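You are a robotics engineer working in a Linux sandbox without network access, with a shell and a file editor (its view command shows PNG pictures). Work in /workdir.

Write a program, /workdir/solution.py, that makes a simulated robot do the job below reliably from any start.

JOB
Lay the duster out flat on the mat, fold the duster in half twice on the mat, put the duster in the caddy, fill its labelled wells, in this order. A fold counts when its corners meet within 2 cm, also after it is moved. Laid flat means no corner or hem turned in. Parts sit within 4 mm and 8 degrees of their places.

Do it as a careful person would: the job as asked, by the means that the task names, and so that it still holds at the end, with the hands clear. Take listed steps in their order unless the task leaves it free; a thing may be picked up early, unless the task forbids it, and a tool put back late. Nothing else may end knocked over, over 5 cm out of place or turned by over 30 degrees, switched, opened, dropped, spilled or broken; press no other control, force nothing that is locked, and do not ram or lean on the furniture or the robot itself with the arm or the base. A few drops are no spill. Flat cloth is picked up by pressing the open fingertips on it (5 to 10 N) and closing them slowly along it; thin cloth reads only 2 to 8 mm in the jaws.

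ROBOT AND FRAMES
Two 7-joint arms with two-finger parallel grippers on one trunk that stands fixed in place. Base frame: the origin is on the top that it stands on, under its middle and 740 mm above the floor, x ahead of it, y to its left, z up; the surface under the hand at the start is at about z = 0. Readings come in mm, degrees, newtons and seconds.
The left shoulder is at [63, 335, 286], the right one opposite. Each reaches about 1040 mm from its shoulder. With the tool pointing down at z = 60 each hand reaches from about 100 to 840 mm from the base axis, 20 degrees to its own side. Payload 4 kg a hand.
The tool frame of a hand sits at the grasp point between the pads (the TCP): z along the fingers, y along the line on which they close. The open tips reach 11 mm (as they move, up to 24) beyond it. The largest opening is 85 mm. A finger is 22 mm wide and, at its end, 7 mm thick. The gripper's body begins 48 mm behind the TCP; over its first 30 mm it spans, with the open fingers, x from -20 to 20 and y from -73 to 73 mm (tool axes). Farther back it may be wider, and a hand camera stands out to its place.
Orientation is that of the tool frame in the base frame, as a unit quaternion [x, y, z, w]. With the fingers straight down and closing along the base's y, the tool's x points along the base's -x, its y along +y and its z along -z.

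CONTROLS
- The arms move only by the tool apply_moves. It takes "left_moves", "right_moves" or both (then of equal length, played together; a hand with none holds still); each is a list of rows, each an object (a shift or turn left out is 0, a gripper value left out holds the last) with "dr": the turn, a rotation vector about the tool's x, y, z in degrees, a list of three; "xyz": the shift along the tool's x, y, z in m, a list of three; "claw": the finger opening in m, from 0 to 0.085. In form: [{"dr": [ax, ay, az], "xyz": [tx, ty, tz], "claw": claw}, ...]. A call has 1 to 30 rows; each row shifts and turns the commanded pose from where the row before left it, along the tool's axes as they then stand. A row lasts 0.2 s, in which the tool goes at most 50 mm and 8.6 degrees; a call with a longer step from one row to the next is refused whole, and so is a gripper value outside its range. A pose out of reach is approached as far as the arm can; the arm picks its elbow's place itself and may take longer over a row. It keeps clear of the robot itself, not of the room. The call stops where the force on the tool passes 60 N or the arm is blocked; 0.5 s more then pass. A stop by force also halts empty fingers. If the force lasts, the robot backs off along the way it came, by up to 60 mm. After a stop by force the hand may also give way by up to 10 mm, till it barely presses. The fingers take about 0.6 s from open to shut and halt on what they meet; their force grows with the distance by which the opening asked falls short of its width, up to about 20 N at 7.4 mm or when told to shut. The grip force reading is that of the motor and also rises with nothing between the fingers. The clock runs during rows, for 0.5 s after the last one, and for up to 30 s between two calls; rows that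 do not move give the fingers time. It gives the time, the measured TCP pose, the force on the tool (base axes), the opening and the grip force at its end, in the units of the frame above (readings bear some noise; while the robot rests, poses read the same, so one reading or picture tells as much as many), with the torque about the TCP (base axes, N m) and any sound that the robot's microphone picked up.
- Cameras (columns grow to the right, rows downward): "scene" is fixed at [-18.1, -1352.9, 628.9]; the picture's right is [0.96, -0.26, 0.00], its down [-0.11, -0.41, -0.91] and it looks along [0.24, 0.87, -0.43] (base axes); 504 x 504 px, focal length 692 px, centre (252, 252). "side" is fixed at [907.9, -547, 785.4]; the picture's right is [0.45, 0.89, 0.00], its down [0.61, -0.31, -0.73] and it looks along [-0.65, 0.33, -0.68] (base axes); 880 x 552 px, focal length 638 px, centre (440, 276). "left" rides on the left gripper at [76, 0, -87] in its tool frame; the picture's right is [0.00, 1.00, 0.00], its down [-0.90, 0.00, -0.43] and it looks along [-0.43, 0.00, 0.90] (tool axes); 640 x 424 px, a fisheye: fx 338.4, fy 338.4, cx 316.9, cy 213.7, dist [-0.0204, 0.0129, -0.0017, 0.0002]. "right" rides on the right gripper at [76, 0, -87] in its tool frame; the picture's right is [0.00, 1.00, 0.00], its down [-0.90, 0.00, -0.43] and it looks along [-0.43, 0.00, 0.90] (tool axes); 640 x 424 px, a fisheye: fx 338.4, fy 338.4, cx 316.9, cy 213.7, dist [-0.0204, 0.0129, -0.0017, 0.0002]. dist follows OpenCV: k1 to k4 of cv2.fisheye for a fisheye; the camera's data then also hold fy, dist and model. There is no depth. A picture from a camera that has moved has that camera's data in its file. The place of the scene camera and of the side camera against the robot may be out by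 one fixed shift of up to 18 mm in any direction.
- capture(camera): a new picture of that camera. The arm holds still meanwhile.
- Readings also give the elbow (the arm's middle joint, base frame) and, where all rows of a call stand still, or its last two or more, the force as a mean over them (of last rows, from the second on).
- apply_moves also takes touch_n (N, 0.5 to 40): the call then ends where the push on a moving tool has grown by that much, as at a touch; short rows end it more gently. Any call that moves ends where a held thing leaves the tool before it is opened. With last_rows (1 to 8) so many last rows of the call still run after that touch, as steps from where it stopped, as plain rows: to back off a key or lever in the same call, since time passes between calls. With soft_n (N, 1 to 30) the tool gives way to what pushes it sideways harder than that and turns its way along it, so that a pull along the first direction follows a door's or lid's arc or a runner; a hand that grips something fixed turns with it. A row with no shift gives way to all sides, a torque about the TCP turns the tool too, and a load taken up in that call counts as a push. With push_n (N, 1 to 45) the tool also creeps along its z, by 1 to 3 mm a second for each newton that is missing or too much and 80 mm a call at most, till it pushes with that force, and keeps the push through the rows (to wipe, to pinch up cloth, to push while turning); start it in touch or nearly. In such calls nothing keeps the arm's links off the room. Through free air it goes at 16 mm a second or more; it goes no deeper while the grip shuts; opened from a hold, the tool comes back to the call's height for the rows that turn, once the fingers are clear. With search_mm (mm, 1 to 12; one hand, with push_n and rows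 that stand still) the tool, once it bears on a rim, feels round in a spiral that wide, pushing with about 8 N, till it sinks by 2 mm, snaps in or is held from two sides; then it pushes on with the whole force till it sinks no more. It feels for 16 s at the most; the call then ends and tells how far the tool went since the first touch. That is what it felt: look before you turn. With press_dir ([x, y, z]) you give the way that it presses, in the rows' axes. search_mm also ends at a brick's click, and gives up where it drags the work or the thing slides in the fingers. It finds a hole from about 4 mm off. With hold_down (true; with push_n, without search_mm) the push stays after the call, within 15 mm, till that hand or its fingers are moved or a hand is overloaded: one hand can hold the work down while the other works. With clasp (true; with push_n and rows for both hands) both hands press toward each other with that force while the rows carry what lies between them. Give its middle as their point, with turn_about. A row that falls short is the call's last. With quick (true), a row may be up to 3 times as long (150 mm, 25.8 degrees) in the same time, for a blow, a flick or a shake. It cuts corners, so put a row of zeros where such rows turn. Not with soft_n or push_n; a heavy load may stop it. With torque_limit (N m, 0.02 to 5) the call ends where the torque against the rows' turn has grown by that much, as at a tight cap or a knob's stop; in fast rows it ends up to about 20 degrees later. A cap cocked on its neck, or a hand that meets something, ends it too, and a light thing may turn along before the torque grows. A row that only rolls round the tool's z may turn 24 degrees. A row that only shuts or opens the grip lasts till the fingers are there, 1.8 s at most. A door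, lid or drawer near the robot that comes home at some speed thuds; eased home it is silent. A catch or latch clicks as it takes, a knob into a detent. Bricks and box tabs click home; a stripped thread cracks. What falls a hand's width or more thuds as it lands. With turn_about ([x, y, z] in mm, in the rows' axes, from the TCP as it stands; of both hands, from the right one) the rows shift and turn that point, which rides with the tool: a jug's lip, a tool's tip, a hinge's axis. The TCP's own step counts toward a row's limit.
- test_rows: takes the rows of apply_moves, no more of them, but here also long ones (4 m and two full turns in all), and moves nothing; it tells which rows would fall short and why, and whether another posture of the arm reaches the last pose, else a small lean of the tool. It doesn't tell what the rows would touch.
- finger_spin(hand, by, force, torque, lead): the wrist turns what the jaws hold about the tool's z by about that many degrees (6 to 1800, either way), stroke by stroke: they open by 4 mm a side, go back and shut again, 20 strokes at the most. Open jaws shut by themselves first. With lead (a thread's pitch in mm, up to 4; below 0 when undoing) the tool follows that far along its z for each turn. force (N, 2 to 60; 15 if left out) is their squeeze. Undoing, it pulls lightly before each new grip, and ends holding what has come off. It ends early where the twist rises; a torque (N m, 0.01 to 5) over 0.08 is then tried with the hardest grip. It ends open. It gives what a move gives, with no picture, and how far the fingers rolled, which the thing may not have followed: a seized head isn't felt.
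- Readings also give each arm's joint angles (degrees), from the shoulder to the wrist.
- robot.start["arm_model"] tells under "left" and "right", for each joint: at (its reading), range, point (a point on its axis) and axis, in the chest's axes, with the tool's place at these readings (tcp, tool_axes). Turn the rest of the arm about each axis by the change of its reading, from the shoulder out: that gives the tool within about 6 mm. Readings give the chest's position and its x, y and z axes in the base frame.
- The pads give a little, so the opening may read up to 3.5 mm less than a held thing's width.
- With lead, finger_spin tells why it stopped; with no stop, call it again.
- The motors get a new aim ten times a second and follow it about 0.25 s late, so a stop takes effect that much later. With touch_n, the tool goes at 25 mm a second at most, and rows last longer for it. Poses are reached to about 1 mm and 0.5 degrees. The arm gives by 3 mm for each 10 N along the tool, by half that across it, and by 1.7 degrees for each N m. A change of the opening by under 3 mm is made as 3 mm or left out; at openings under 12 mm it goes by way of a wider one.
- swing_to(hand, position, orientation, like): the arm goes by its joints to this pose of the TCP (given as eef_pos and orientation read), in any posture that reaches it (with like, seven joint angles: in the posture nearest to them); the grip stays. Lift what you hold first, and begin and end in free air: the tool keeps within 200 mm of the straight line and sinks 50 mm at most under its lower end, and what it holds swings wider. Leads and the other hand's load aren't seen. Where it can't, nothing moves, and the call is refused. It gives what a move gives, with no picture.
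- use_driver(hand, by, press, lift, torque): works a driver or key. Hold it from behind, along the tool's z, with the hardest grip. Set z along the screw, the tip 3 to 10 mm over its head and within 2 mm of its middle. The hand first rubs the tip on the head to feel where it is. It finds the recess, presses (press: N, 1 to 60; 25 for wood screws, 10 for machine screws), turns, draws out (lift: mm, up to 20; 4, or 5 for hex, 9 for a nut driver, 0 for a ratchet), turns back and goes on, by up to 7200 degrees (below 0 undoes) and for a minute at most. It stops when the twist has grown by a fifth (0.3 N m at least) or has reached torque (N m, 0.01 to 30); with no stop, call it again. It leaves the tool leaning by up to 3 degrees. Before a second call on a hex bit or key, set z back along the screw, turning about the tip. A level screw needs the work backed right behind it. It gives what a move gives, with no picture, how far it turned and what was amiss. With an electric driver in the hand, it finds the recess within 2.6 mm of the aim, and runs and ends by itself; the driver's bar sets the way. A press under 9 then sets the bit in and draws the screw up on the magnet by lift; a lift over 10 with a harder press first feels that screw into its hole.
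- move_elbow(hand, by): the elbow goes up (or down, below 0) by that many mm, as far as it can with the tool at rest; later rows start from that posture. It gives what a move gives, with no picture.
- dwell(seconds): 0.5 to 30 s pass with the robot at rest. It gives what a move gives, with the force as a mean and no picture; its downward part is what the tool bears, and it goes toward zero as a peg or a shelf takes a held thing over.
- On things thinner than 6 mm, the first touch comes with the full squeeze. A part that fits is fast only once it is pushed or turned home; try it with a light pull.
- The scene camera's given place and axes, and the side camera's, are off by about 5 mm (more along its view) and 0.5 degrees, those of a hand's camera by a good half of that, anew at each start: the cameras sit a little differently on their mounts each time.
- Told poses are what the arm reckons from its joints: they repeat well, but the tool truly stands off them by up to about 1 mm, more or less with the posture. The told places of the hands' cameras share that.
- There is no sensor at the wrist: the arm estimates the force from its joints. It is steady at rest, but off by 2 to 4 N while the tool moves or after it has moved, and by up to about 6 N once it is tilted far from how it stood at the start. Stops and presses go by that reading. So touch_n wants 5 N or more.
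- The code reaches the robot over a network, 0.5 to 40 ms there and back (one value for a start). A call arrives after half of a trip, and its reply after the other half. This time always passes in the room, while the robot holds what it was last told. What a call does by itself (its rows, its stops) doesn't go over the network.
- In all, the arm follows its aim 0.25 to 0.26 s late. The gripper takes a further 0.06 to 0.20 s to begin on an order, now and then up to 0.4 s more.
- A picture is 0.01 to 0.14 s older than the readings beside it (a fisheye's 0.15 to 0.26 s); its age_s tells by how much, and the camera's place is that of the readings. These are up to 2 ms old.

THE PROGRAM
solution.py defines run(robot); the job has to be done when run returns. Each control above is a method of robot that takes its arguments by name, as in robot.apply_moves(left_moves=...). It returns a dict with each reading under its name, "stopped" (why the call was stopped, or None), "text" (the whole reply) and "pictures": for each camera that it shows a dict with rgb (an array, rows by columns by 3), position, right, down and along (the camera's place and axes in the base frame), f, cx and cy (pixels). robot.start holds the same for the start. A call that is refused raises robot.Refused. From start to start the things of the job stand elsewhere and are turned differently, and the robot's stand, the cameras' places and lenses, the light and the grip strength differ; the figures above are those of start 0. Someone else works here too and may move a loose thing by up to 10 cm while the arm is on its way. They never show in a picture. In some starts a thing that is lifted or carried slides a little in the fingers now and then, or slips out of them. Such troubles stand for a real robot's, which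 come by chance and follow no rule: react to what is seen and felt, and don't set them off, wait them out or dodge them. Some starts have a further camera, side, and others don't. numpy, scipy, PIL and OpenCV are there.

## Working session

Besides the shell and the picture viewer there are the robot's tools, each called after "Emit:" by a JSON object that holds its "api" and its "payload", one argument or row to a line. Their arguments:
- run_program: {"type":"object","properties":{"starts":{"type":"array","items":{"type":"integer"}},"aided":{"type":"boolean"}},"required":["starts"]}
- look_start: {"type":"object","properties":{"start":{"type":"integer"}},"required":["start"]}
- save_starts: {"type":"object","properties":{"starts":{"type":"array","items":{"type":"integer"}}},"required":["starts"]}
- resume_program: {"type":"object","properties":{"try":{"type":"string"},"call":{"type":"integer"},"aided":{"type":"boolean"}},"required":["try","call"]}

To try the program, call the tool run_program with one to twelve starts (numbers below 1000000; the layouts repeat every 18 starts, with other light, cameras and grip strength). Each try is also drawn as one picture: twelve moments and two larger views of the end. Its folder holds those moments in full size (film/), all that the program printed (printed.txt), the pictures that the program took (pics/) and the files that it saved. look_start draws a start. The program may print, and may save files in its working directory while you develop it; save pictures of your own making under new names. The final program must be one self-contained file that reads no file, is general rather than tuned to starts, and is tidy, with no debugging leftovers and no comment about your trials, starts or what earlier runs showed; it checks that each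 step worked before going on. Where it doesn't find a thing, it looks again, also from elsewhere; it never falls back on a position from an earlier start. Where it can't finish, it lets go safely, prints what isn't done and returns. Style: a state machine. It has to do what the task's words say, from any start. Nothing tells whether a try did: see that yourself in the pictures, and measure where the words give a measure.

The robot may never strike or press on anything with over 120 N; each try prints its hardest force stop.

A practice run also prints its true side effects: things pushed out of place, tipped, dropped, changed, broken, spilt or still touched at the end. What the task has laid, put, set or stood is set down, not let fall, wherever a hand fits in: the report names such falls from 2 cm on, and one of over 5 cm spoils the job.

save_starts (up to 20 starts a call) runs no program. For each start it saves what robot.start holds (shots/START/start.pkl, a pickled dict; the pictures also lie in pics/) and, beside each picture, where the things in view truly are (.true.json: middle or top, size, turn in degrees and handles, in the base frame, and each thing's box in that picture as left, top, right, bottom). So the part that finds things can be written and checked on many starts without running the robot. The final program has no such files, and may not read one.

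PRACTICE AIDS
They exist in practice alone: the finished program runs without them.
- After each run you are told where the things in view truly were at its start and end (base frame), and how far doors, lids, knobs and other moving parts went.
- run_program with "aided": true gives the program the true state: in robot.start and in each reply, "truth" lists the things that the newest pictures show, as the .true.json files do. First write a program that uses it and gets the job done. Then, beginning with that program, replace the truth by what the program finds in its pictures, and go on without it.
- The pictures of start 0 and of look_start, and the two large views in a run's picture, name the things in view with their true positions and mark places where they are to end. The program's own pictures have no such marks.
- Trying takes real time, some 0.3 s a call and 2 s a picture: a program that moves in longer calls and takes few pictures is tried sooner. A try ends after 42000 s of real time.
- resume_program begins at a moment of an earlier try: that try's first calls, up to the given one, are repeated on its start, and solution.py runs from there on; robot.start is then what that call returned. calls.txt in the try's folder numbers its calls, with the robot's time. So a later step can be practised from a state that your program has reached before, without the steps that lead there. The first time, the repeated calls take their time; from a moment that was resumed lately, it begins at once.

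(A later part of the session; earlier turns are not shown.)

View /workdir/a.png

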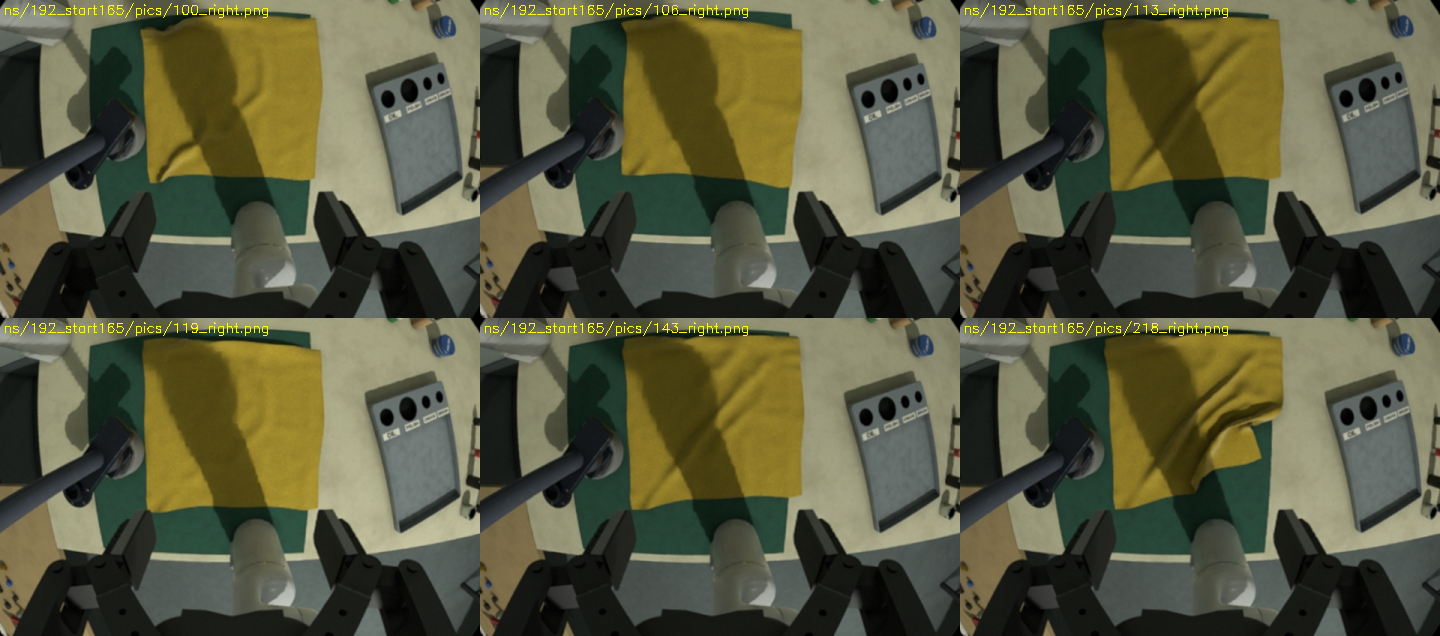

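```bash
cd /workdir; ls; wc -l src/*.py; grep -n "def \|^class " src/p6_states.py
```

```text
a.png
b.sh
b1.png
b2.sh
b3.sh
brief.sh
build.py
c1.py
c189.py
cal.pkl
cl.sh
crop.py
ds.py
e.py
e1.py
e10.py
e11.py
e12.py
e13.py
e13.sh
e14.py
e15.py
e16.py
e17.py
e18.py
e19.py
e2.py
e20.py
e21.py
e22.py
e23.py
e24.py
e25.py
e26.py
e27.py
e28.py
e29.py
e3.py
e30.py
e31.py
e32.py
e33.py
e34.py
e35.py
e36.py
e37.py
e38.py
e39.py
e4.py
e40.py
e41.py
e42.py
e43.py
e44.py
e45.py
e46.py
e47.py
e48.py
e49.py
e5.py
e50.py
e51.py
e52.py
e53.py
e54.py
e55.py
e56.py
e57.py
e58.py
e59.py
e6.py
e60.py
e7.py
e8.py
e9.py
ed.py
elb.py
f1.py
f10.py
f11.py
f12.py
f13.py
f14.py
f15.py
f16.py
f17.py
f18.py
f2.py
f2.sh
f3.py
f3.sh
f4.py
f5.py
f6.py
f7.py
f8.py
f9.py
fold1.pkl
held.py
hem.py
k1.py
k2.py
keep
kin.py
kres.py
l2.sh
l3.sh
l4.py
last.sh
lastpics.sh
lg.sh
lh.sh
lib0.py
lib1.py
log.txt
m9.py
main.py
mont.py
off.py
orth.py
pc.py
pic.py
pics
pn.py
pool.py
pv.py
r2.sh
r3.sh
r4.sh
res.py
res.sh
runs
sc.sh
scn.py
sd.py
shots
sl.sh
sm.sh
solution.py
sp.py
src
st.py
start0
summ.py
t1.py
t10.py
t11.py
t12.py
t13.py
t14.py
t2.py
t20.py
t21.py
t22.py
t23.py
t24.py
t25.py
t26.py
t27.py
t28.py
t3.py
t30.py
t31.py
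t32.py
t33.py
t4.py
t5.py
t6.py
t7.py
t8.py
t9.py
tab.py
tens.py
tl.py
tri.py
v
vis.py
x1.py
x10.py
x11.py
x12.py
x13.py
x14.py
x15.py
x16.py
x17.py
x18.py
x19.py
x2.py
x20.py
x21.py
x3.py
x4.py
x5.py
x6.py
x7.py
x8.py
x9.py
xx.py
   109 src/harness.py
   360 src/p1_core.py
   289 src/p2_view.py
   261 src/p3_items.py
   129 src/p4_cloth.py
   429 src/p5_job.py
   530 src/p6_states.py
  2107 total
19:class Job(Porter):
22:    def run(self, state="survey"):
33:    def survey(self):
42:    def choose(self):
48:    def recover(self):
61:    def check(self):
70:    def finish(self, done):
82:    def put_down(self):
96:    def clear_hands(self):
119:    def to_park(self):
124:    def neighbours(self, name):
130:    def park(self):
145:    def fill(self):
163:    def holding(self, *hands):
168:    def see_cloth(self, middle, height, reach=300):
177:    def overhang(self):
181:    def find_stage(self):
194:    def tray_corners(self):
208:    def tray_grips(self):
222:    def take_corners(self):
246:    def spread(self):
256:    def pinch_pleats(self, poses, opening, push):
265:    def pinch_top_layer(self, hand, pose):
274:    def lay_anew(self):
308:    def lay_out(self, reach):
326:    def smooth(self):
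353:    def stroke(self, strokes):
370:    def skew(self):
376:    def fold_once(self):
384:        def line(*places):
387:        def pleated():
390:        def over_ends(height):
418:    def align(self):
433:    def lift_spine(self):
452:    def take_hems(self):
471:    def fold_twice(self):
500:    def put_in(self):
529:def run(robot):
```

```bash
cd /workdir; cat src/p6_states.py
```

```text
# ---------------------------------------------------------------- the job

FLAT_MIDDLE = (83.0, 46.0)                     # where the flat duster clears the robot's feet
SPINE = np.array([[271.0, 224], [-93, 223]])   # where the ends of the first fold lie within reach
HANG = 216.0                                   # the v at which the strip's end is held up
STROKES = down(5, 16, 85), down(45, 28, 35), down(0), down(0, 5)      # how the hands reach its corners
NEAREST = {"right": [-90, -128, 0], "left": [-150, 100, 0]}           # the least u and v of a stroke
READY = {"right": ([135, 20, 150], down(45, 15, 85), 0), "left": ([0, 250, 170], down(0), 0)}
STEPS = "spread", "lay_anew", "smooth", "fold_once", "align", "put_in", "fill"      # for each stage
NO_CLOTH = 0.7                                 # jaws that are shut farther than this are empty
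PLEAT = 1.75, 3.5                              # between these openings the jaws hold one even pleat
TWO_LAYERS = 2.8                               # the least opening of jaws that hold both layers of the strip
TWO_FACES = 2.1                                # the same, where they hold them flat
OVERHANG = 18.0                                # how far the duster in the tray may seem to reach over its walls
HANDS_APART = 280.0                            # the distance at which the hands can turn freely
MOST_VISITS = {"choose": 200, "recover": 50, "park": 40, "fill": 30}      # for other states: 8


class Job(Porter):
    """The state machine.  Each state does one step, checks it and names the next state."""

    def run(self, state="survey"):
        visits = collections.Counter()
        while state != "done" and visits[state] < MOST_VISITS.get(state, 8):
            visits[state] += 1
            try:
                state = getattr(self, state)()
            except Trouble as trouble:
                print(f"{state}: {trouble}")
                state = "recover"
        self.finish(state == "done")

    def survey(self):
        """Find the caddy, the mat and the items."""
        self.arms.frame = Frame()
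        pictures = self.first_look()
        pictures.append(self.find_frame(pictures[-1]))
        self.arms.raise_elbow("left", 20)
        self.find_items([self.view(pictures[2]), self.view(pictures[-1])])
        return "choose"

    def choose(self):
        """Name the step that is due."""
        if self.to_park():
            return "park"
        return "check" if len(self.filled) == len(ITEMS) else STEPS[self.stage]

    def recover(self):
        """Put down what the hands hold, and look where everything is."""
        self.clear_hands()
        if self.caddy is None:
            return "survey"
        views = [self.view_from(by_camera([420, 150, 360], down(-60, 5)), left=LEFT_ASIDE),
                 self.view_from(self.overhead([220, 60], 470))]
        self.check_caddy(views[1])
        self.find_items(views)
        if self.stage != STOWED:
            self.find_stage()
        return "choose"

    def check(self):
        """See that the duster lies in the tray and each item stands in its well."""
        views = [self.view_from(self.overhead(self.caddy.place(ahead, 60), 330)) for ahead in (-80, 40)]
        for name in ITEMS:
            if self.seated(name, views, 8)[1] < 0.15 and name in trace_wells(views[0], self.caddy):
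                self.filled.remove(name)
                raise Trouble(f"the {name} is not seen in its well")
        return "done"

    def finish(self, done):
        """Take the hands clear, and say what is left undone."""
        try:
            self.clear_hands()
        except Trouble as trouble:
            print(f"the hands may not be clear: {trouble}")
        steps = {FLAT: "lay the duster flat", HALVED: "fold it once", QUARTERED: "fold it again",
                 STOWED: "put it in the caddy"}
        left = [step for stage, step in steps.items() if self.stage < stage]
        left += [f"put the {name} in its well" for name in Caddy.WELLS if name not in self.filled]
        print("The job is done." if done else "Not done: " + ", ".join(left or ["the last check"]) + ".")

    def put_down(self):
        """Lower what the hands hold till it rests on something."""
        arms = self.arms
        gripping = [hand for hand in HANDS if arms.gap(hand) > NO_CLOTH and arms.now[hand + "_grip_force"] > 8]
        if "right" in gripping and arms.gap("right") > 18:
            arms.go(right=(at(arms.place("right"), 20), None), step=3, touch_n=6)
        elif gripping and self.stage < QUARTERED and max(arms.place(hand)[2] for hand in gripping) > 140:
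            lowered = {"left": ([-20, 260, 40], down(0)), "right": ([0, 60, 40], down(0))}
            if "left" not in gripping:
                arms.go(left=LEFT_ASIDE, slack=60)
            elif "right" not in gripping:
                arms.go(right=([330, -40, 300], down(0)), slack=60)
            arms.go(**{hand: lowered[hand] for hand in gripping}, step=25, slack=60)

    def clear_hands(self):
        """Set down an item or lay down the duster, open the hands and raise them."""
        arms = self.arms
        for _ in range(3):
            try:
                self.put_down()
                break
            except Trouble:
                for hand in HANDS:
                    arms.raise_elbow(hand)
        arms.jaws(**{hand: min(85, arms.gap(hand) + 22) for hand in HANDS})
        with contextlib.suppress(Trouble):
            arms.go(**{hand: (at(arms.place(hand), max(HOVER + 30, arms.place(hand)[2])), None) for hand in HANDS},
                    step=30, slack=60)
        if min(arms.place(hand)[2] for hand in HANDS) < HOVER - 30:
            raise Trouble("the hands could not be raised")
        apart = at(arms.place("left") - arms.place("right"), 0)
        if np.linalg.norm(apart) < HANDS_APART - 10:
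            arms.shift(left=unit(apart) * HANDS_APART - apart, slack=60)
        arms.raise_elbow("right", 70)

    # ---- the items

    def to_park(self):
        """The items that have to be stood somewhere else first."""
        return [name for name, (foot, axis) in self.places.items() if name not in self.filled
                and (axis[2] < 0.7 or foot[2] > 8 or in_the_way(foot) and self.stage != STOWED)]

    def neighbours(self, name):
        """The loose items that stand right beside an item."""
        outside = item_points(ITEMS[name], *self.places[name])
        return [other for other, (foot, _) in self.places.items() if other not in (name, *self.filled)
                and min(span(point, foot) for point in outside) < ITEMS[other].width / 2 + 25]

    def park(self):
        """Stand one item that has fallen, or is in the way of the duster or of such an item, on a free place."""
        waiting = sorted(self.to_park(), key=lambda name: -self.places[name][0][1])
        choices = [(name, least) for names, least in ((waiting, 12), (waiting, 5), (self.neighbours(waiting[0]), 1),
                                                      (waiting, 1), (waiting, -4)) for name in names]
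        grasps = ((name, least, self.grasp_pose(name, least)) for name, least in choices)
        name, least, grasp = next((choice for choice in grasps if choice[2]), (waiting[0], 0, None))
        if grasp is None or self.doubts > 2:
            self.doubts = 0
            self.roll_clear(name)
            return "recover"
        if self.sight(name, grasp):
            self.stand_down(name, self.take(name, self.grasp_pose(name, least) or grasp))
        return "choose"

    def fill(self):
        """Stand the next item in its well."""
        name = next(name for name in Caddy.WELLS if name not in self.filled)
        grasp = self.grasp_pose(name, 3, for_well=True)
        for_well = grasp is not None
        grasp = grasp or self.grasp_pose(name, 1) or self.grasp_pose(name, -4)
        if grasp is None:
            raise Trouble(f"the {name} cannot be reached")
        if self.sight(name, grasp):
            hold = self.take(name, self.grasp_pose(name, 1, for_well) or grasp)
            if not for_well:
                self.stand_down(name, hold)
            elif self.insert(name, hold):
                self.filled.append(name)
        return "choose"

    # ---- looking at the duster

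    def holding(self, *hands):
        for hand in hands:
            if self.arms.gap(hand) < NO_CLOTH:
                raise Trouble(f"the {hand} hand has no cloth")

    def see_cloth(self, middle, height, reach=300):
        """Take the left hand aside and look down on the duster."""
        view = self.view_from(self.overhead(middle, height), left=LEFT_ASIDE)
        for hand in HANDS:
            self.arms.raise_elbow(hand, 20)
        self.shape = find_cloth(view, at(middle, 0), reach, MAT_TOP + 3)
        if self.shape is None:
            raise Trouble("the duster was not found")

    def overhang(self):
        """How far the duster, as last seen, reaches over the tray's walls."""
        return np.abs(self.caddy.local(self.shape.outline)[:, :2]).max() - Caddy.TRAY

    def find_stage(self):
        """Look for the duster on the whole bench and tell from its shape how far it has got."""
        self.see_cloth([280, 30], 500, 480)
        if self.stage == HEAPED and self.overhang() < 60:
            return
        self.see_cloth(np.clip(self.shape.middle[:2], [90, -60], [520, 135]), 480 if self.stage < HALVED else 360, 380)
        if self.stage >= HALVED and self.shape.measures(*QUARTER):
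            self.stage = STOWED if self.overhang() < OVERHANG else QUARTERED
        elif self.stage >= FLAT and self.shape.measures(*ROUGH_HALF):
            self.stage = HALVED
        else:
            self.stage = OPEN if self.shape.lies_open() else RUMPLED

    def tray_corners(self):
        """Look into the tray; give the duster's two corners on the mat's side in the tray's frame."""
        for _ in range(2):
            view = self.view_from(by_camera(self.caddy.place(-20, 30, 300), down(self.caddy.heading + 15, -12)))
            if self.check_caddy(view):
                break
        caddy = self.caddy
        tips = [cloth_tip(view, caddy.place(-85, side * 85), 62, 8, caddy.heading + side * 135) for side in (1, -1)]
        if any(tip is None for tip in tips):
            raise Trouble("the duster's corners were not found")
        return [caddy.local(tip) for tip in tips]

    # ---- laying it flat

    def tray_grips(self):
        """For each hand, a corner of the duster in the tray, the place to pinch it at, the rotation and the opening."""
        left, right = self.tray_corners()
        caddy = self.caddy
        place = caddy.place(max(right[0] + 18, -92), max(right[1] + 22, -85), 8)
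        grips = {"right": (right, place, down(caddy.heading + 20, 10, caddy.heading), 24)}
        for lean in range(14, 36, 4):
            rot = down(caddy.heading, -lean)
            off_wall = 2 + 11 / math.cos(math.radians(lean)) + 22 * math.tan(math.radians(lean))
            place = caddy.place(max(left[0] + 12, off_wall - Caddy.TRAY), min(left[1] - 26, 78), 8)
            if self.arms.reaches("left", (at(place, 100), rot)):
                break
        return {**grips, "left": (left, place, rot, 38)}

    def take_corners(self):
        """Pinch and raise two neighbouring corners of the duster in the tray; give the length of hem between the hands."""
        arms, grips = self.arms, self.tray_grips()
        arms.raise_elbow("right", 20)
        empty, insets = list(grips), {}
        for deeper in (0, 6, 12, 3):
            for hand in empty:
                corner, place, rot, opening = grips[hand]
                place = place + along(self.caddy.heading) * deeper
                way = [(*by_tips(place + UP * 60, rot, opening), opening), by_tips(place, rot, opening)]
                if span(arms.place(hand), place) > 100 and hand == "left":
                    way.insert(0, (place + [-110, 50, 200], rot, opening))
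                arms.move(**{hand: way})
                arms.pinch([hand], opening, 7)
                insets[hand] = abs(self.caddy.local(place)[1] - corner[1])
            with contextlib.suppress(Trouble):
                arms.shift(left=UP * 75, right=UP * 75, step=25, rest=2)
            empty = [hand for hand in grips if arms.gap(hand) < NO_CLOTH]
            if not empty:
                return CLOTH - 28 - sum(insets.values())
            arms.go(**{hand: by_tips(place + UP * (60 if hand in empty else 4), rot)
                       for hand, (_, place, rot, _) in grips.items()}, step=25)
        raise Trouble("the duster's corners could not be pinched")

    def spread(self):
        """Lift the duster out of the tray by two neighbouring corners and lay it out."""
        arms, reach = self.arms, self.take_corners()
        level = (arms.place("left") + arms.place("right"))[1] / 2
        arms.move(step=30, rest=5, **both([
            side_by_side([370, 0.7 * level + 15, 206], -90, 220, down(0, -22), down(20, 10, 0)),
            side_by_side([345, 0.3 * level + 50, 336], -90, reach - 25, down(0, -26), down(22)),
            side_by_side([330, 75, 396], -90, reach - 4, *HANGING)]))
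        return self.lay_out(reach)

    def pinch_pleats(self, poses, opening, push):
        """Pinch a pleat with each of the hands at its pose, and ease off."""
        arms = self.arms
        arms.jaws(**dict.fromkeys(poses, opening))
        arms.go(**poses)
        offset = max(arms.force(hand)[2] for hand in poses)
        arms.pinch(poses, opening, push + min(max(offset - 1, 0), 3))
        arms.shift(**dict.fromkeys(poses, UP * 3), rest=3)

    def pinch_top_layer(self, hand, pose):
        """Pinch from a wider or a narrower opening till the jaws hold one layer, as far as that can be done."""
        opening = 33
        for _ in range(5):
            self.pinch_pleats({hand: pose}, opening, 5.5)
            if PLEAT[0] < self.arms.gap(hand) <= TWO_LAYERS:
                return
            opening += 3 if self.arms.gap(hand) < TWO_LAYERS else -4

    def lay_anew(self):
        """Take a duster that lies badly by the ends of one hem and lay it out again."""
        arms = self.arms
        ends = self.shape.neighbours()
        if ends is None:
            raise Trouble("no corners of the duster were found")
        poses = {}
        for (hand, end), rot in itertools.product(zip(("right", "left"), ends), STROKES[:3]):
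            pose = by_tips(at(end, 7), rot, 36)
            clear = self.caddy.distance(end) > 35 and span(end, arms.trunk()) > 105
            if clear and arms.reaches(hand, pose) and self.room_at(pose, None, 36) > -26:
                poses[hand] = pose
        if not poses:
            raise Trouble("the duster's corners cannot be reached")
        arms.move(**{hand: [(at(place, 190), rot, 36 * (len(poses) - 1)), (place, rot)]
                     for hand, (place, rot) in poses.items()})
        if len(poses) == 1:
            hand, = poses
            way = at({"left": [-40, 325], "right": [60, 100]}[hand] - poses[hand][0][:2], 0)
            arms.drag(**{hand: unit(way) * min(130, np.linalg.norm(way))})
            arms.shift(**{hand: UP * 130})
            self.see_cloth([110, 100], 500, 380)
            return "lay_anew"
        for hand, pose in poses.items():
            self.pinch_top_layer(hand, pose)
        arms.shift(left=UP * 60, right=UP * 60, step=25, rest=2)
        self.holding(*HANDS)
        width = min(max(span(*ends) - 8, 200), CLOTH - 54)
        arms.move(step=30, **both([side_by_side([120, 110, 190], -90, width, down(-15, 10, 180), down(20, 10, 100)),
                                   side_by_side([330, 75, 396], -90, width - 20, *HANGING)]))
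        arms.swing("left", arms.pose("left"), 10)
        arms.move(touch_n=8, rest=4, **both([side_by_side([330, 75, 396], -90, CLOTH - 52, *HANGING)]))
        return self.lay_out(span(*map(arms.tips, HANDS)))

    def lay_out(self, reach):
        """Lower the hanging duster onto its hem and draw it down over the mat."""
        arms = self.arms
        self.holding(*HANDS)
        arms.move(step=25, **both([
            side_by_side([330, 75, 346], -90, reach - 4, down(-10, 26, 175), down(25, 5, 90)),
            side_by_side([305, 74, 328], -90, reach - 2, down(-10, 24, 175), down(26, 8, 95)),
            side_by_side([250, 72, 304], -90, reach, down(-10, 22, 175), down(28, 12, 100)),
            side_by_side([95, 65, 146], -90, reach + 3, down(-15, 10, 180), down(35, 25, 100))]))
        arms.move(step=20, **both([side_by_side([-62, 50, 12], -90, reach, down(-20, 5, 90), down(30, 15, 85))]))
        arms.jaws(left=35, right=35)
        arms.shift(left=[10, 10, 120], right=[10, -5, 120])
        self.see_cloth([90, 45], 480)
        if not self.shape.lies_open():
            raise Trouble("the duster does not lie open")
        self.stage = OPEN
        return "choose"

    def smooth(self):
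        """Draw opposite corners to their places with the fingertips, till the duster lies flat and square."""
        sides, rolled = [], []
        for _ in range(20):
            shape = self.shape
            shifts = at(FLAT_MIDDLE, shape.corners[0, 2]) + OUTWARD * (CLOTH / 2 - 2) - shape.corners
            misses = np.linalg.norm(shifts, axis=1)
            if shape.measures(CLOTH - 4, CLOTH - 4, 6) and misses.max() < 13:
                self.stage = FLAT
                return "choose"
            if not shape.lies_open():
                break
            sides.append(shape.sides)
            longest = np.max(sides[-3:], axis=0)
            blunt = max((longest.argmin(), (longest.argmin() + 1) % 4),
                        key=lambda end: (-rolled.count(end), max(shape.bluntness[end], 20), OUTWARD[end] @ [2, 1, 0]))
            if len(sides) >= (5 if rolled or shape.bluntness[blunt] < 22 else 3) and longest.min() < CLOTH - 20:
                self.stroke({blunt: ([55, 55, 0], -OUTWARD[blunt] * 70)})
                sides, rolled = [], [*rolled, blunt]
            else:
                pair = (0, 2) if misses[::2].max() > misses[1::2].max() else (1, 3)
                self.stroke({i: ([24, 15, 0], shifts[i] * min(1, 60 / misses[i])) for i in pair})
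            self.see_cloth([90, 45], 480)
        print("smooth: the duster does not lie flat")
        self.stage = RUMPLED
        return "choose"

    def stroke(self, strokes):
        """Draw the duster along by some corners, each given with how far inside it to press, and the shift.

        Drawn outward, a corner pulls the cloth flat; drawn inward, it rolls out what is turned under.
        """
        arms, ways, shifts = self.arms, {}, {}
        for i, (inside, shift) in strokes.items():
            hand = "right" if i < 2 or i + 1 in strokes else "left"
            place = np.maximum(self.shape.corners[i] - OUTWARD[i] * inside, NEAREST[hand])
            pose = by_tips(at(place, 4.5), STROKES[i])
            ways[hand], shifts[hand] = [READY[hand], (pose[0] + UP * 70, pose[1]), pose], shift
        arms.move(**ways)
        arms.drag(**shifts)
        arms.move(**{hand: [(arms.place(hand) + UP * 80, None), READY[hand]] for hand in ways})

    # ---- folding it and putting it away

    def skew(self):
        """How far the two corners beside the left hand lie to one side, as its camera shows them."""
        view = View(self.arms.robot.capture(camera="left")["pictures"]["left"], self.arms.frame, white=self.white)
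        tips = [cloth_tip(view, self.arms.tips("left") + [-28, side * 150, 0], 70, 4, side * 115) for side in (-1, 1)]
        return math.nan if any(tip is None for tip in tips) else (tips[0] @ [-1, 1, 0] + tips[1] @ [1, 1, 0]) / 2

    def fold_once(self):
        """Lift the duster by the ends of its middle line and lay the two halves down together."""
        arms, corners = self.arms, self.shape.corners
        ends = (corners[0] + corners[3]) / 2, (corners[1] + corners[2]) / 2
        heading, distance = heading_of(ends[1] - ends[0]), span(*ends) - 56
        middle, rot = sum(ends) / 2 + [0, self.aim, 0], down(heading)
        places = [middle + along(heading) * side * distance / 2 for side in (-1, 1)]

        def line(*places):
            return both(side_by_side(place, 0, distance - 2, down(0), down(0)) for place in np.array(places, float))

        def pleated():
            return all(PLEAT[0] < arms.gap(hand) < PLEAT[1] for hand in HANDS)

        def over_ends(height):
            return {hand: by_tips(at(place, height), rot, 36) for hand, place in zip(HANDS, places)}

        arms.go(right=(at(places[1], 170), rot, 36), left=(at(places[0] + [15, 60, 0], 190), rot, 36))
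        arms.go(**over_ends(60), rest=1)
        skew = self.skew()
        self.pinch_pleats(over_ends(6), 36, self.push)
        if not pleated():
            self.push = np.clip(self.push + (1 if min(map(arms.gap, HANDS)) <= PLEAT[0] else -0.5), 5, 9)
            raise Trouble("the duster was not pinched evenly")
        arms.move(step=25, rest=1, **line((102, middle[1], 60)))
        skew = np.nan_to_num(self.skew() - skew)
        if not pleated() or not -8 < skew < 4.5:
            self.aim = np.clip(self.aim + skew / 3, -2.5, 2.5)
            arms.move(step=15, **line((middle[0], middle[1], 12)))
            raise Trouble("the duster does not rise evenly")
        arms.move(step=25, rest=4, **line((106, middle[1], 195)))
        arms.move(step=10.5, **line((102, middle[1] - 70, 195)))
        self.holding(*HANDS)
        arms.move(step=20, **line(*LAYING))
        arms.jaws(left=36, right=36)
        arms.shift(left=UP * 90, right=UP * 90)
        self.see_cloth([90, 135], 330)
        if not self.shape.measures(*ROUGH_HALF):
            raise Trouble("the first fold is not even")
        self.stage = HALVED
        return "choose"

    def align(self):
        """Where the strip has shifted or is wrinkled, draw the ends of its fold to their places."""
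        for _ in range(5):
            misses = SPINE - self.shape.corners[2:, :2]
            shifts = np.c_[np.clip(misses, [-110, 0], [110, 60]), [0, 0]]
            if not self.shape.measures(*ROUGH_HALF) or self.shape.hems_differ():
                break
            if self.shape.measures(*HALF) and np.abs(shifts).max() < 22:
                return "fold_twice"
            self.stroke({2: ([25, 12, 0], shifts[0]), 3: ([25, 12, 0], shifts[1])})
            self.see_cloth([110, 135], 360)
        print("align: the first fold is not even")
        self.stage = RUMPLED
        return "choose"

    def lift_spine(self):
        """Pinch the strip's near end at its fold with the left hand, and raise it."""
        arms, corners = self.arms, self.shape.corners
        outward = heading_of(corners[2] + corners[1] - corners[3] - corners[0])
        place = self.shape.end_at(corners[2, 1] - 13) - along(outward) * 21
        rot = tip_over(90, 3) * down(88 + outward, 8, outward)
        arms.move(left=[([90, 250, 220], down(60), 54), by_tips(place + UP * 100, rot, 54)],
                  right=[([300, 50, 180], down(120, 15, -15)), by_camera([place[0] + 75, HANG - 105, 200], down(150, 28, -15))])
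        for push in (6, 7.5, 9):
            arms.move(left=[by_tips(place + UP * height, rot, 54) for height in (40, 9)])
            arms.pinch(["left"], 54, push, inward=-along(outward))
            if arms.gap("left") > TWO_LAYERS:
                grip = at(arms.tips("left"), 0)
                arms.move(left=[by_tips(grip + [8, 2, 25], across(0, 8)), by_tips([grip[0] - 5, HANG, 92], across(-25, 10))],
                          step=15, rest=2)
                return
            arms.jaws(left=54)
        raise Trouble("the strip's end could not be pinched")

    def take_hems(self):
        """Take the corner that hangs from the left hand by its faces, so that it gets no crease."""
        arms = self.arms
        lookout, rot = arms.pose("right"), down(145, 55, -5)
        for deeper, behind in ((0, 7), (3, 12), (6, 3), (3, 19), (6, 12)):
            self.holding("left")
            tip = cloth_tip(self.view(), arms.tips("left") + [50, -85, 0], 70, 2, -5)
            if tip is not None:
                place = by_tips([tip[0] - 34 - deeper, 0.6 * tip[1] + 0.4 * (HANG - 95) + 21, 12], rot)[0]
                around = place + [0, behind, 2]
                before = around - rot.apply(UP) * 55
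                arms.move(right=[(before, rot, 46), (around, rot), (around, rot, 34), (place, rot)], step=15)
                arms.jaws(right=0)
                if arms.gap("right") > TWO_FACES:
                    return
                arms.move(right=[(None, None, 34), (before, rot), (*lookout, 85)], rest=2)
        arms.go(left=by_tips(at(arms.tips("left") + [10, 60, 0], 14), across(0, 8)), step=15)
        raise Trouble("the strip's hanging corner was not caught")

    def fold_twice(self):
        """Hold the strip's near end by both corners, draw it clear of the trunk and turn it over onto the far end."""
        arms = self.arms
        self.lift_spine()
        self.take_hems()
        corner, heading = np.array([10.0, 60.0, 0.0]), 0.0
        arms.move(**page_poses(corner - along(0) * 35, heading, 0, 1), step=15)
        for first, last in ((0, 4), (4, 6)):
            self.holding(*HANDS)
            arms.move(**page_poses(corner, heading, first, last), step=20, rest=1)
            view = self.view()
            seen = cloth_tip(view, corner, 55, 5, -135)
            corner = corner if seen is None else at(seen, 0)
            seen = None if first else cloth_tip(view, corner + [0, 175, 0], 50, 10, 135)
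            heading = heading if seen is None else np.clip(heading_of(seen - corner) - 87.5, -8, 8)
        arms.move(**page_poses(corner, heading, 6, 7), step=20)
        arms.jaws(right=20)
        place = arms.place("right")
        arms.move(right=[(place + [-40, -6, 16], None), (place + [-45, -30, 70], None)], step=15)
        arms.jaws(left=44)
        arms.shift(left=[-45, 0, -2], step=10)
        arms.go(left=(arms.place("left") + [0, 50, 120], None), right=(arms.place("right") + [70, 0, 50], across(0, 0)))
        self.lead = 45.0
        self.see_cloth([105, 135], 300)
        if not self.shape.measures(*QUARTER):
            raise Trouble("the second fold is not even")
        self.stage = QUARTERED
        return "choose"

    def put_in(self):
        """Take the folded duster by its closed corner, which ties all the layers, and draw it into the tray."""
        arms, shape = self.arms, self.shape
        self.check_caddy(self.view_from(self.overhead(self.caddy.place(-90, 130), 300)))
        caddy = self.caddy
        corner = shape.corners[np.argmax(shape.corners @ along(self.lead))]
        outward = heading_of(corner - shape.middle) - 45
        place = at(corner - along(outward) * 10 - along(outward + 90) * 20, 0 if caddy.distance(corner) > 0 else 4)
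        rot = down(outward + 90, 12, outward)
        arms.move(right=[(*by_tips(place + UP * 90, rot, 52), 52), by_tips(place + UP * 14, rot, 52)])
        arms.pinch(["right"], 52, inward=-along(outward))
        way = [(np.array([205.0, 195, 30]), -10), (np.array([255.0, 145, 40]), -30)]
        way += [(caddy.place(ahead, left, z), caddy.heading + turn) for ahead, left, z, turn in INTO_TRAY]
        onward = along(caddy.heading - 45)
        way = [step for step in way[:-1] if (step[0] - place) @ onward > 20] + way[-1:]
        for part in way[:2], way[2:-3], way[2:][-3:]:
            self.holding("right")
            if part:
                arms.move(right=[by_tips(tips, down(turn + 90, 18, turn)) for tips, turn in part], step=20)
                self.lead = 22 + part[-1][1] * 0.75 if arms.gap("right") > NO_CLOTH else self.lead - 15
        arms.jaws(right=25)
        arms.shift(right=along(caddy.heading - 90) * 15 + UP * 80)
        self.see_cloth(caddy.place(0, 30)[:2], 330, 250)
        if self.overhang() > OVERHANG or not self.shape.measures(*QUARTER):
            raise Trouble("the duster does not lie folded in the tray")
        self.stage = STOWED
        return "choose"


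def run(robot):
    Job(robot).run()
```

```bash
cd /workdir; cat src/p4_cloth.py; cat src/harness.py; cat b2.sh r4.sh build.py
```

```text
# ---------------------------------------------------------------- the duster

OUTWARD = np.array([[-1.0, -1, 0], [1, -1, 0], [1, 1, 0], [-1, 1, 0]])      # toward each corner
HALF = CLOTH, CLOTH / 2 - 6, 18                   # the folded duster's length and width, and their tolerance
ROUGH_HALF = CLOTH - 10, CLOTH / 2 - 10, 40
QUARTER = CLOTH / 2 - 2, CLOTH / 2 - 2, 19


class Shape:
    """The duster's outline from above, with its corners at (-u, -v), (+u, -v), (+u, +v) and (-u, +v)."""

    def __init__(self, area, outline):
        self.area, self.outline = area, outline
        turn = wrap(cv2.minAreaRect(outline[:, :2].astype(np.float32))[2], 90)
        diagonals = Rotation.from_euler("z", turn, degrees=True).apply(unit(OUTWARD))
        corners, bluntness = [], []
        for diagonal in diagonals:
            depth = (outline @ diagonal).max() - outline @ diagonal
            corners.append(outline[depth < 1.5].mean(0) + diagonal * 2)
            bluntness.append(np.ptp(outline[depth < 6] @ np.cross(UP, diagonal)))
        self.corners, self.bluntness = np.array(corners), np.array(bluntness)
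        self.middle = self.corners.mean(0)
        self.sides = np.linalg.norm(np.roll(self.corners, -1, 0) - self.corners, axis=1)

    def measures(self, length, width, tolerance):
        """Whether it is a whole rectangle of this size along u and v."""
        return (np.abs(self.sides - [length, width] * 2).max() < tolerance
                and self.area > 0.9 * (length - tolerance / 2) * (width - tolerance / 2))

    def lies_open(self):
        """Whether it lies on the mat in one layer, but for its corners or a ridge."""
        tolerance = 145 if self.sides[::2].min() > CLOTH - 30 else 120
        return self.measures(CLOTH, CLOTH, tolerance) and span(self.middle, (90, 60)) < 110

    def end_at(self, level):
        """The point of the outline that lies farthest toward +u, within a finger's width of a value of v."""
        return np.array([self.outline[np.abs(self.outline[:, 1] - level) < 11, 0].max(), level, 0.0])

    def hems_differ(self):
        """Whether the strip is too long or too large for two layers that match."""
        hems = self.outline[self.outline[:, 1] < self.middle[1] - 25]
        return np.ptp(hems @ unit(self.corners[2] - self.corners[3])) > CLOTH + 17 or self.area > 0.508 * CLOTH ** 2

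    def neighbours(self):
        """Places just inside the two points that look most like the ends of one hem; the right one first."""
        if self.measures(*ROUGH_HALF):
            return [self.corners[i] - OUTWARD[i] * [26, 32, 0] for i in (1, 0)]
        steps = np.linalg.norm(np.roll(self.outline, -1, 0) - self.outline, axis=1)
        marks = np.arange(0, steps.sum(), 3.0)
        points = self.outline[np.searchsorted(np.cumsum(steps), marks)]
        back, ahead = (unit(np.roll(points, shift, 0) - points) for shift in (11, -11))
        angles = np.degrees(np.arccos(np.clip((back * ahead).sum(1), -1, 1)))
        places = points + unit(back + ahead) * 33
        contour = self.outline[:, :2].astype(np.float32)
        tips = [i for i in np.flatnonzero(angles == ndimage.minimum_filter1d(angles, 21, mode="wrap"))
                if angles[i] < 150 and cv2.pointPolygonTest(contour, places[i, :2].tolist(), True) > 8]

        def cost(pair):
            one, other = pair
            hem = abs(wrap(marks[one] - marks[other], steps.sum()))
            return (np.abs(angles[list(pair)] - 88).sum() + 0.3 * abs(hem - CLOTH)
                    + 0.1 * abs(span(points[one], points[other]) - CLOTH) + 0.04 * (points[one] + points[other])[0])

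        pairs = [pair for pair in itertools.combinations(tips, 2) if 150 < span(*places[list(pair)]) < CLOTH - 25]
        return sorted(places[list(min(pairs, key=cost))], key=lambda place: place @ along(115)) if pairs else None


def cloth_mask(plan):
    mask = tidy(is_cloth(plan.rgb), 3)
    return cv2.morphologyEx(mask.astype(np.uint8), cv2.MORPH_CLOSE, np.ones((5, 5), np.uint8)) > 0


def find_cloth(view, middle, reach, z):
    """The shape of the duster, lying at about height z, or None."""
    plan = Plan(view, middle, reach, z)
    patches = plan.outlines(cloth_mask(plan))
    return Shape(*patches[0]) if patches and patches[0][0] > 6000 else None


def cloth_tip(view, middle, reach, z, heading):
    """The point of the duster near a place that lies farthest toward a heading, or None."""
    plan = Plan(view, middle, reach, z, 0.7)
    patches = [points for area, points in plan.outlines(cloth_mask(plan)) if area > 200]
    if not patches:
        return None
    points = np.vstack(patches)
    tip = points[np.argmax(points @ along(heading))]
    return tip if np.abs(tip - middle)[:2].max() < reach - 3 else None


def across(lean_u, lean_v):
    """Jaws closing along u and the camera toward +v, then leant toward +u and +v."""
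    return tip_over(90, lean_v) * down(90, lean_u, 0)


HANGING = down(-10, 28, 175), down(25, 5, 90)      # the left and the right hand, holding the duster up

# The way on which the hanging halves are laid down; their hems graze the mat first, and so trail.
LAYING = (102, -23, 166), (98, 40, 152), (94, 80, 135), (88, 140, 80), (85, 185, 25), (84, 208, 12)

# The folded duster's way into the tray: its closed corner's place in the tray's frame, and the turn.
INTO_TRAY = (-130, 175, 55, -65), (-66, 118, 65, -85), (-12, 54, 65, -95), (40, -10, 55, -95), (71, -58, 22, -95)

# The second fold turns the strip's end over like a page.  Each entry gives the fingertips' distance along
# the strip from the fold, their height, and how the hand leans toward +u and +v.
PAGE = {
    "left": [(140, 42, 0, 8), (110, 72, -8, 10), (66, 104, -8, 14), (6, 120, -5, 14),
             (-58, 98, -6, 10), (-113, 55, -6, 8), (-146.5, 17, -6, 6)],
    "right": [(142, 42, 50, 0), (110, 70, 42, 0), (60, 105, 18, -5), (0, 120, -15, -5),
              (-68, 98, -38, -3), (-123, 55, -43, 0), (-163.5, 15, -43, 0)],
}
FROM_HEMS = {"left": 153.0, "right": 36.0}


def page_poses(corner, heading, first, last):
    """Both hands' poses on a part of the way over, given the hems' corner that lies still and the strip's heading."""
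    return {hand: [by_tips(at(corner + along(heading) * (CLOTH / 2 + ahead) + along(heading + 90) * FROM_HEMS[hand], z),
                           across(*leans)) for ahead, z, *leans in PAGE[hand][first:last]] for hand in HANDS}


def side_by_side(middle, heading, distance, left, right):
    """Poses for the two hands' fingertips on a level line, the right one toward the heading."""
    half = along(heading) * distance / 2
    return by_tips(middle - half, left), by_tips(middle + half, right)


def both(pairs):
    """Pairs of poses as the arguments of a move."""
    return dict(zip(HANDS, map(list, zip(*pairs))))
import pickle, time, json, traceback
STATE=None
_log=open('log.txt','w')
def log(*a): print(*a,file=_log,flush=True)
np.set_printoptions(precision=1,suppress=True,linewidth=200)
_UV=Frame((110,-103,0),-45)
class Spy:
    def __init__(s,r): s.r=r; s.start=r.start; s.Refused=r.Refused; s.n=0; s.last=r.start; s.truth={}; s.note(r.start)
    def note(s,L):
        for t in L.get('truth') or []: s.truth[t['name']+('_top' if 'top' in t else '')]=t
    def __getattr__(s,name):
        def f(**kw):
            if time.time()-T0>LIMIT or s.n>900: raise SystemError('harness limit')
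            try: L=getattr(s.r,name)(**kw)
            except s.r.Refused as e:
                log('REFUSED',name,e); raise
            s.n+=1; s.note(L)
            if name=='capture':
                log(f'#{s.n} capture',kw['camera'],_dust(L)); _items(L,s)
                if False: json.dump(L['truth'],open(f'truth_{s.n:03d}.json','w'))
                return L
            if name=='test_rows': log(f'#{s.n} test',L['text'][:300]); return L
            s.last=L
            hs=[h for h in HANDS if h+'_moves' in kw or kw.get('hand')==h] or HANDS
            for h in hs:
                log(f"#{s.n} t={L['clock']:.1f} {name[:2]} {h[0]} {_UV.from_base(L[h+'_eef_pos'])} F={_UV.turn.inv().apply(L[h+'_wrist_force'])} gap={L[h+'_finger_gap']} J={np.round(L[h+'_joint angles']).astype(int)}",L['stopped'] or '')
            ex=[l for l in L['text'].split('\n') if not re.match(r'(clock|left_|right_|chest|truth)',l)]
            ex=' '.join(ex).strip()
            if ex: log('     >',ex[:400])
            d=_dust(L)
            if d and d!=getattr(s,'_d',None) : log('     ',d)
            s.__dict__['_d']=d
            return L
        if name.startswith('_'): raise AttributeError(name)
        return f
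import re
def _items(L,s):
    seen=s.__dict__.setdefault('_i',{})
    for t in L.get('truth') or []:
        if any(k in t['name'] for k in('oil','polish','grease','brush')) or t['name']=='caddy' and 'centre' in t:
            now=(_UV.from_base(t['centre']),t.get('tilt',0)); was=seen.get(t['name'])
            if was is None or np.abs(was[0]-now[0]).max()>2 or abs(was[1]-now[1])>2: log('      true',t['name'],now[0],'tilt',now[1]); seen[t['name']]=now
def _dust(L):
    for t in L.get('truth') or []:
        if t['name']=='duster':
            c=np.array(t['own_corners']);d=c[:,None]-c[None]
            return f"own {np.round(_UV.from_base(c)).astype(int).tolist()} D {np.linalg.norm(d[...,:2],axis=-1).max():.0f}/{np.linalg.norm(d,axis=-1).max():.0f} open {t['lies_open']} top {t['top_z']}"
    return ''
STOP=None; FIRST=None; NOREC=True
def _wrap(name):
    f=globals()[name]
    def g(*a,**k):
        r=f(*a,**k)
        if name=='find_cloth' and r is not None: log('   cloth',np.round(r.corners[:,:2]).astype(int).tolist(),'sides',r.sides,'area',round(r.area/360**2,3),'blunt',r.bluntness)
        elif name in('find_standing','find_lying'): log('  ',name[5:],a[1].width,r[0],round(heading_of(r[1])),round(r[2],2))
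        elif name=='find_held': log('   held',a[1].width,r[0],'was',a[3][0],'tilt',round(math.degrees(math.atan2(r[1][0],-r[1][2])-math.atan2(a[3][1][0],-a[3][1][2])),1))
        elif name=='trace_disc':
            if sys._getframe(1).f_code.co_name not in('<dictcomp>','trace_wells'): log('   disc',a[1],r)
        else: log('  ',name,r)
        return r
    globals()[name]=g
import sys
for _n in('find_cloth','cloth_tip','find_standing','find_lying','find_held','trace_disc','calibrate','find_mat'): _wrap(_n)
def _dump(job):
    d={k:v for k,v in job.__dict__.items() if k not in('arms',)}
    def pl(v): return ('obj',type(v).__name__,v.__dict__) if type(v).__name__ in('Caddy','Shape') else v
    return {k:pl(v) for k,v in d.items()},job.arms.frame.__dict__,job.model
def make(robot):
    robot=Spy(robot); state='survey'
    if STATE:
        state,n,(d,fr,model)=pickle.loads(STATE); robot.start.update(model); robot.n=n
    job=Job(robot); job.model={k:robot.start[k] for k in('arm_model','chest position')}
    if STATE:
        for k,v in d.items():
            if isinstance(v,tuple) and v and isinstance(v[0],str) and v[0]=='obj': o=object.__new__(globals()[v[1]]); o.__dict__=v[2]; v=o
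            setattr(job,k,v)
        job.arms.frame.__dict__=fr
        if 'lead' not in d and job.stage: job.stage+=1
    for nm in [n for n in STATES if hasattr(job,n)]:
        def w(f=getattr(job,nm),nm=nm):
            log(f'== {nm} after call {robot.n} rt={time.time()-T0:.0f} cpu={time.process_time():.0f}')
            d=_dump(job); d=({k:v for k,v in d[0].items() if not callable(v) and k!='troubles'},)+d[1:]
            pickle.dump((nm,robot.n,d),open(f'state_{robot.n:03d}_{nm}.pkl','wb'))
            if nm==STOP or nm=='recover' and STOP and NOREC: return 'done'
            try: return f()
            except Trouble as t:
                log('!! TROUBLE',t)
                for c in ('side','right'):
                    if SNAP and c in CAMS: robot.capture(camera=c)
                raise
        setattr(job,nm,w)
    return job,FIRST or state
SNAP=False; LIMIT=2600; CAMS=['right']
STATES=['recover','survey','park','smooth','lay_anew','check','spread','fold_once','align','fold_twice','put_in','fill']
T0=time.time()
def run(robot):
    if 'side' in robot.start.get('pictures',{}) or STATE: CAMS.append('side')
    job,state=make(robot)
    try: job.run(state)
    except Trouble: pass
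    except Exception: log(traceback.format_exc())
    log(f'== end rt={time.time()-T0:.0f}')
def resume(robot,n=None):
    CAMS.append('side'); job,state=make(robot); job.arms.robot.n=n or job.arms.robot.n; return job,job.arms
def guarded(f):
    def run(robot):
        try: f(robot)
        except Exception: log(traceback.format_exc())
    return run
python build.py dev - && sed -i 's/^STOP=None; FIRST=None; NOREC=True/STOP="lay_anew"; FIRST=None; NOREC=False/' solution.py
# r4.sh RUN CALL STATE STOP : resume, with recovery allowed
python build.py dev - runs/$1/state_$(printf %03d $2)_$3.pkl && sed -i "s/^STOP=None; FIRST=None; NOREC=True/STOP=\"${4:-none}\"; FIRST=None; NOREC=False/" solution.py
import sys,glob,os,pickle,re
# usage: build.py final | dev [harness] [state.pkl]
parts=''.join(open(f).read().rstrip('\n')+'\n\n\n' for f in sorted(glob.glob('/workdir/src/p*.py'))).rstrip('\n')+'\n'
open('/workdir/main.py','w').write(parts)
if sys.argv[1]=='final': out=parts
else:
    out=parts+'\n\n'+open('/workdir/src/harness.py').read()
    st=open(sys.argv[3],'rb').read() if len(sys.argv)>3 else None
    out+=f'\nSTATE={st!r}\n'
    if len(sys.argv)>2 and sys.argv[2]!='-': out+=open(sys.argv[2]).read()
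open('/workdir/solution.py','w').write(out)
compile(out,'solution.py','exec')
```

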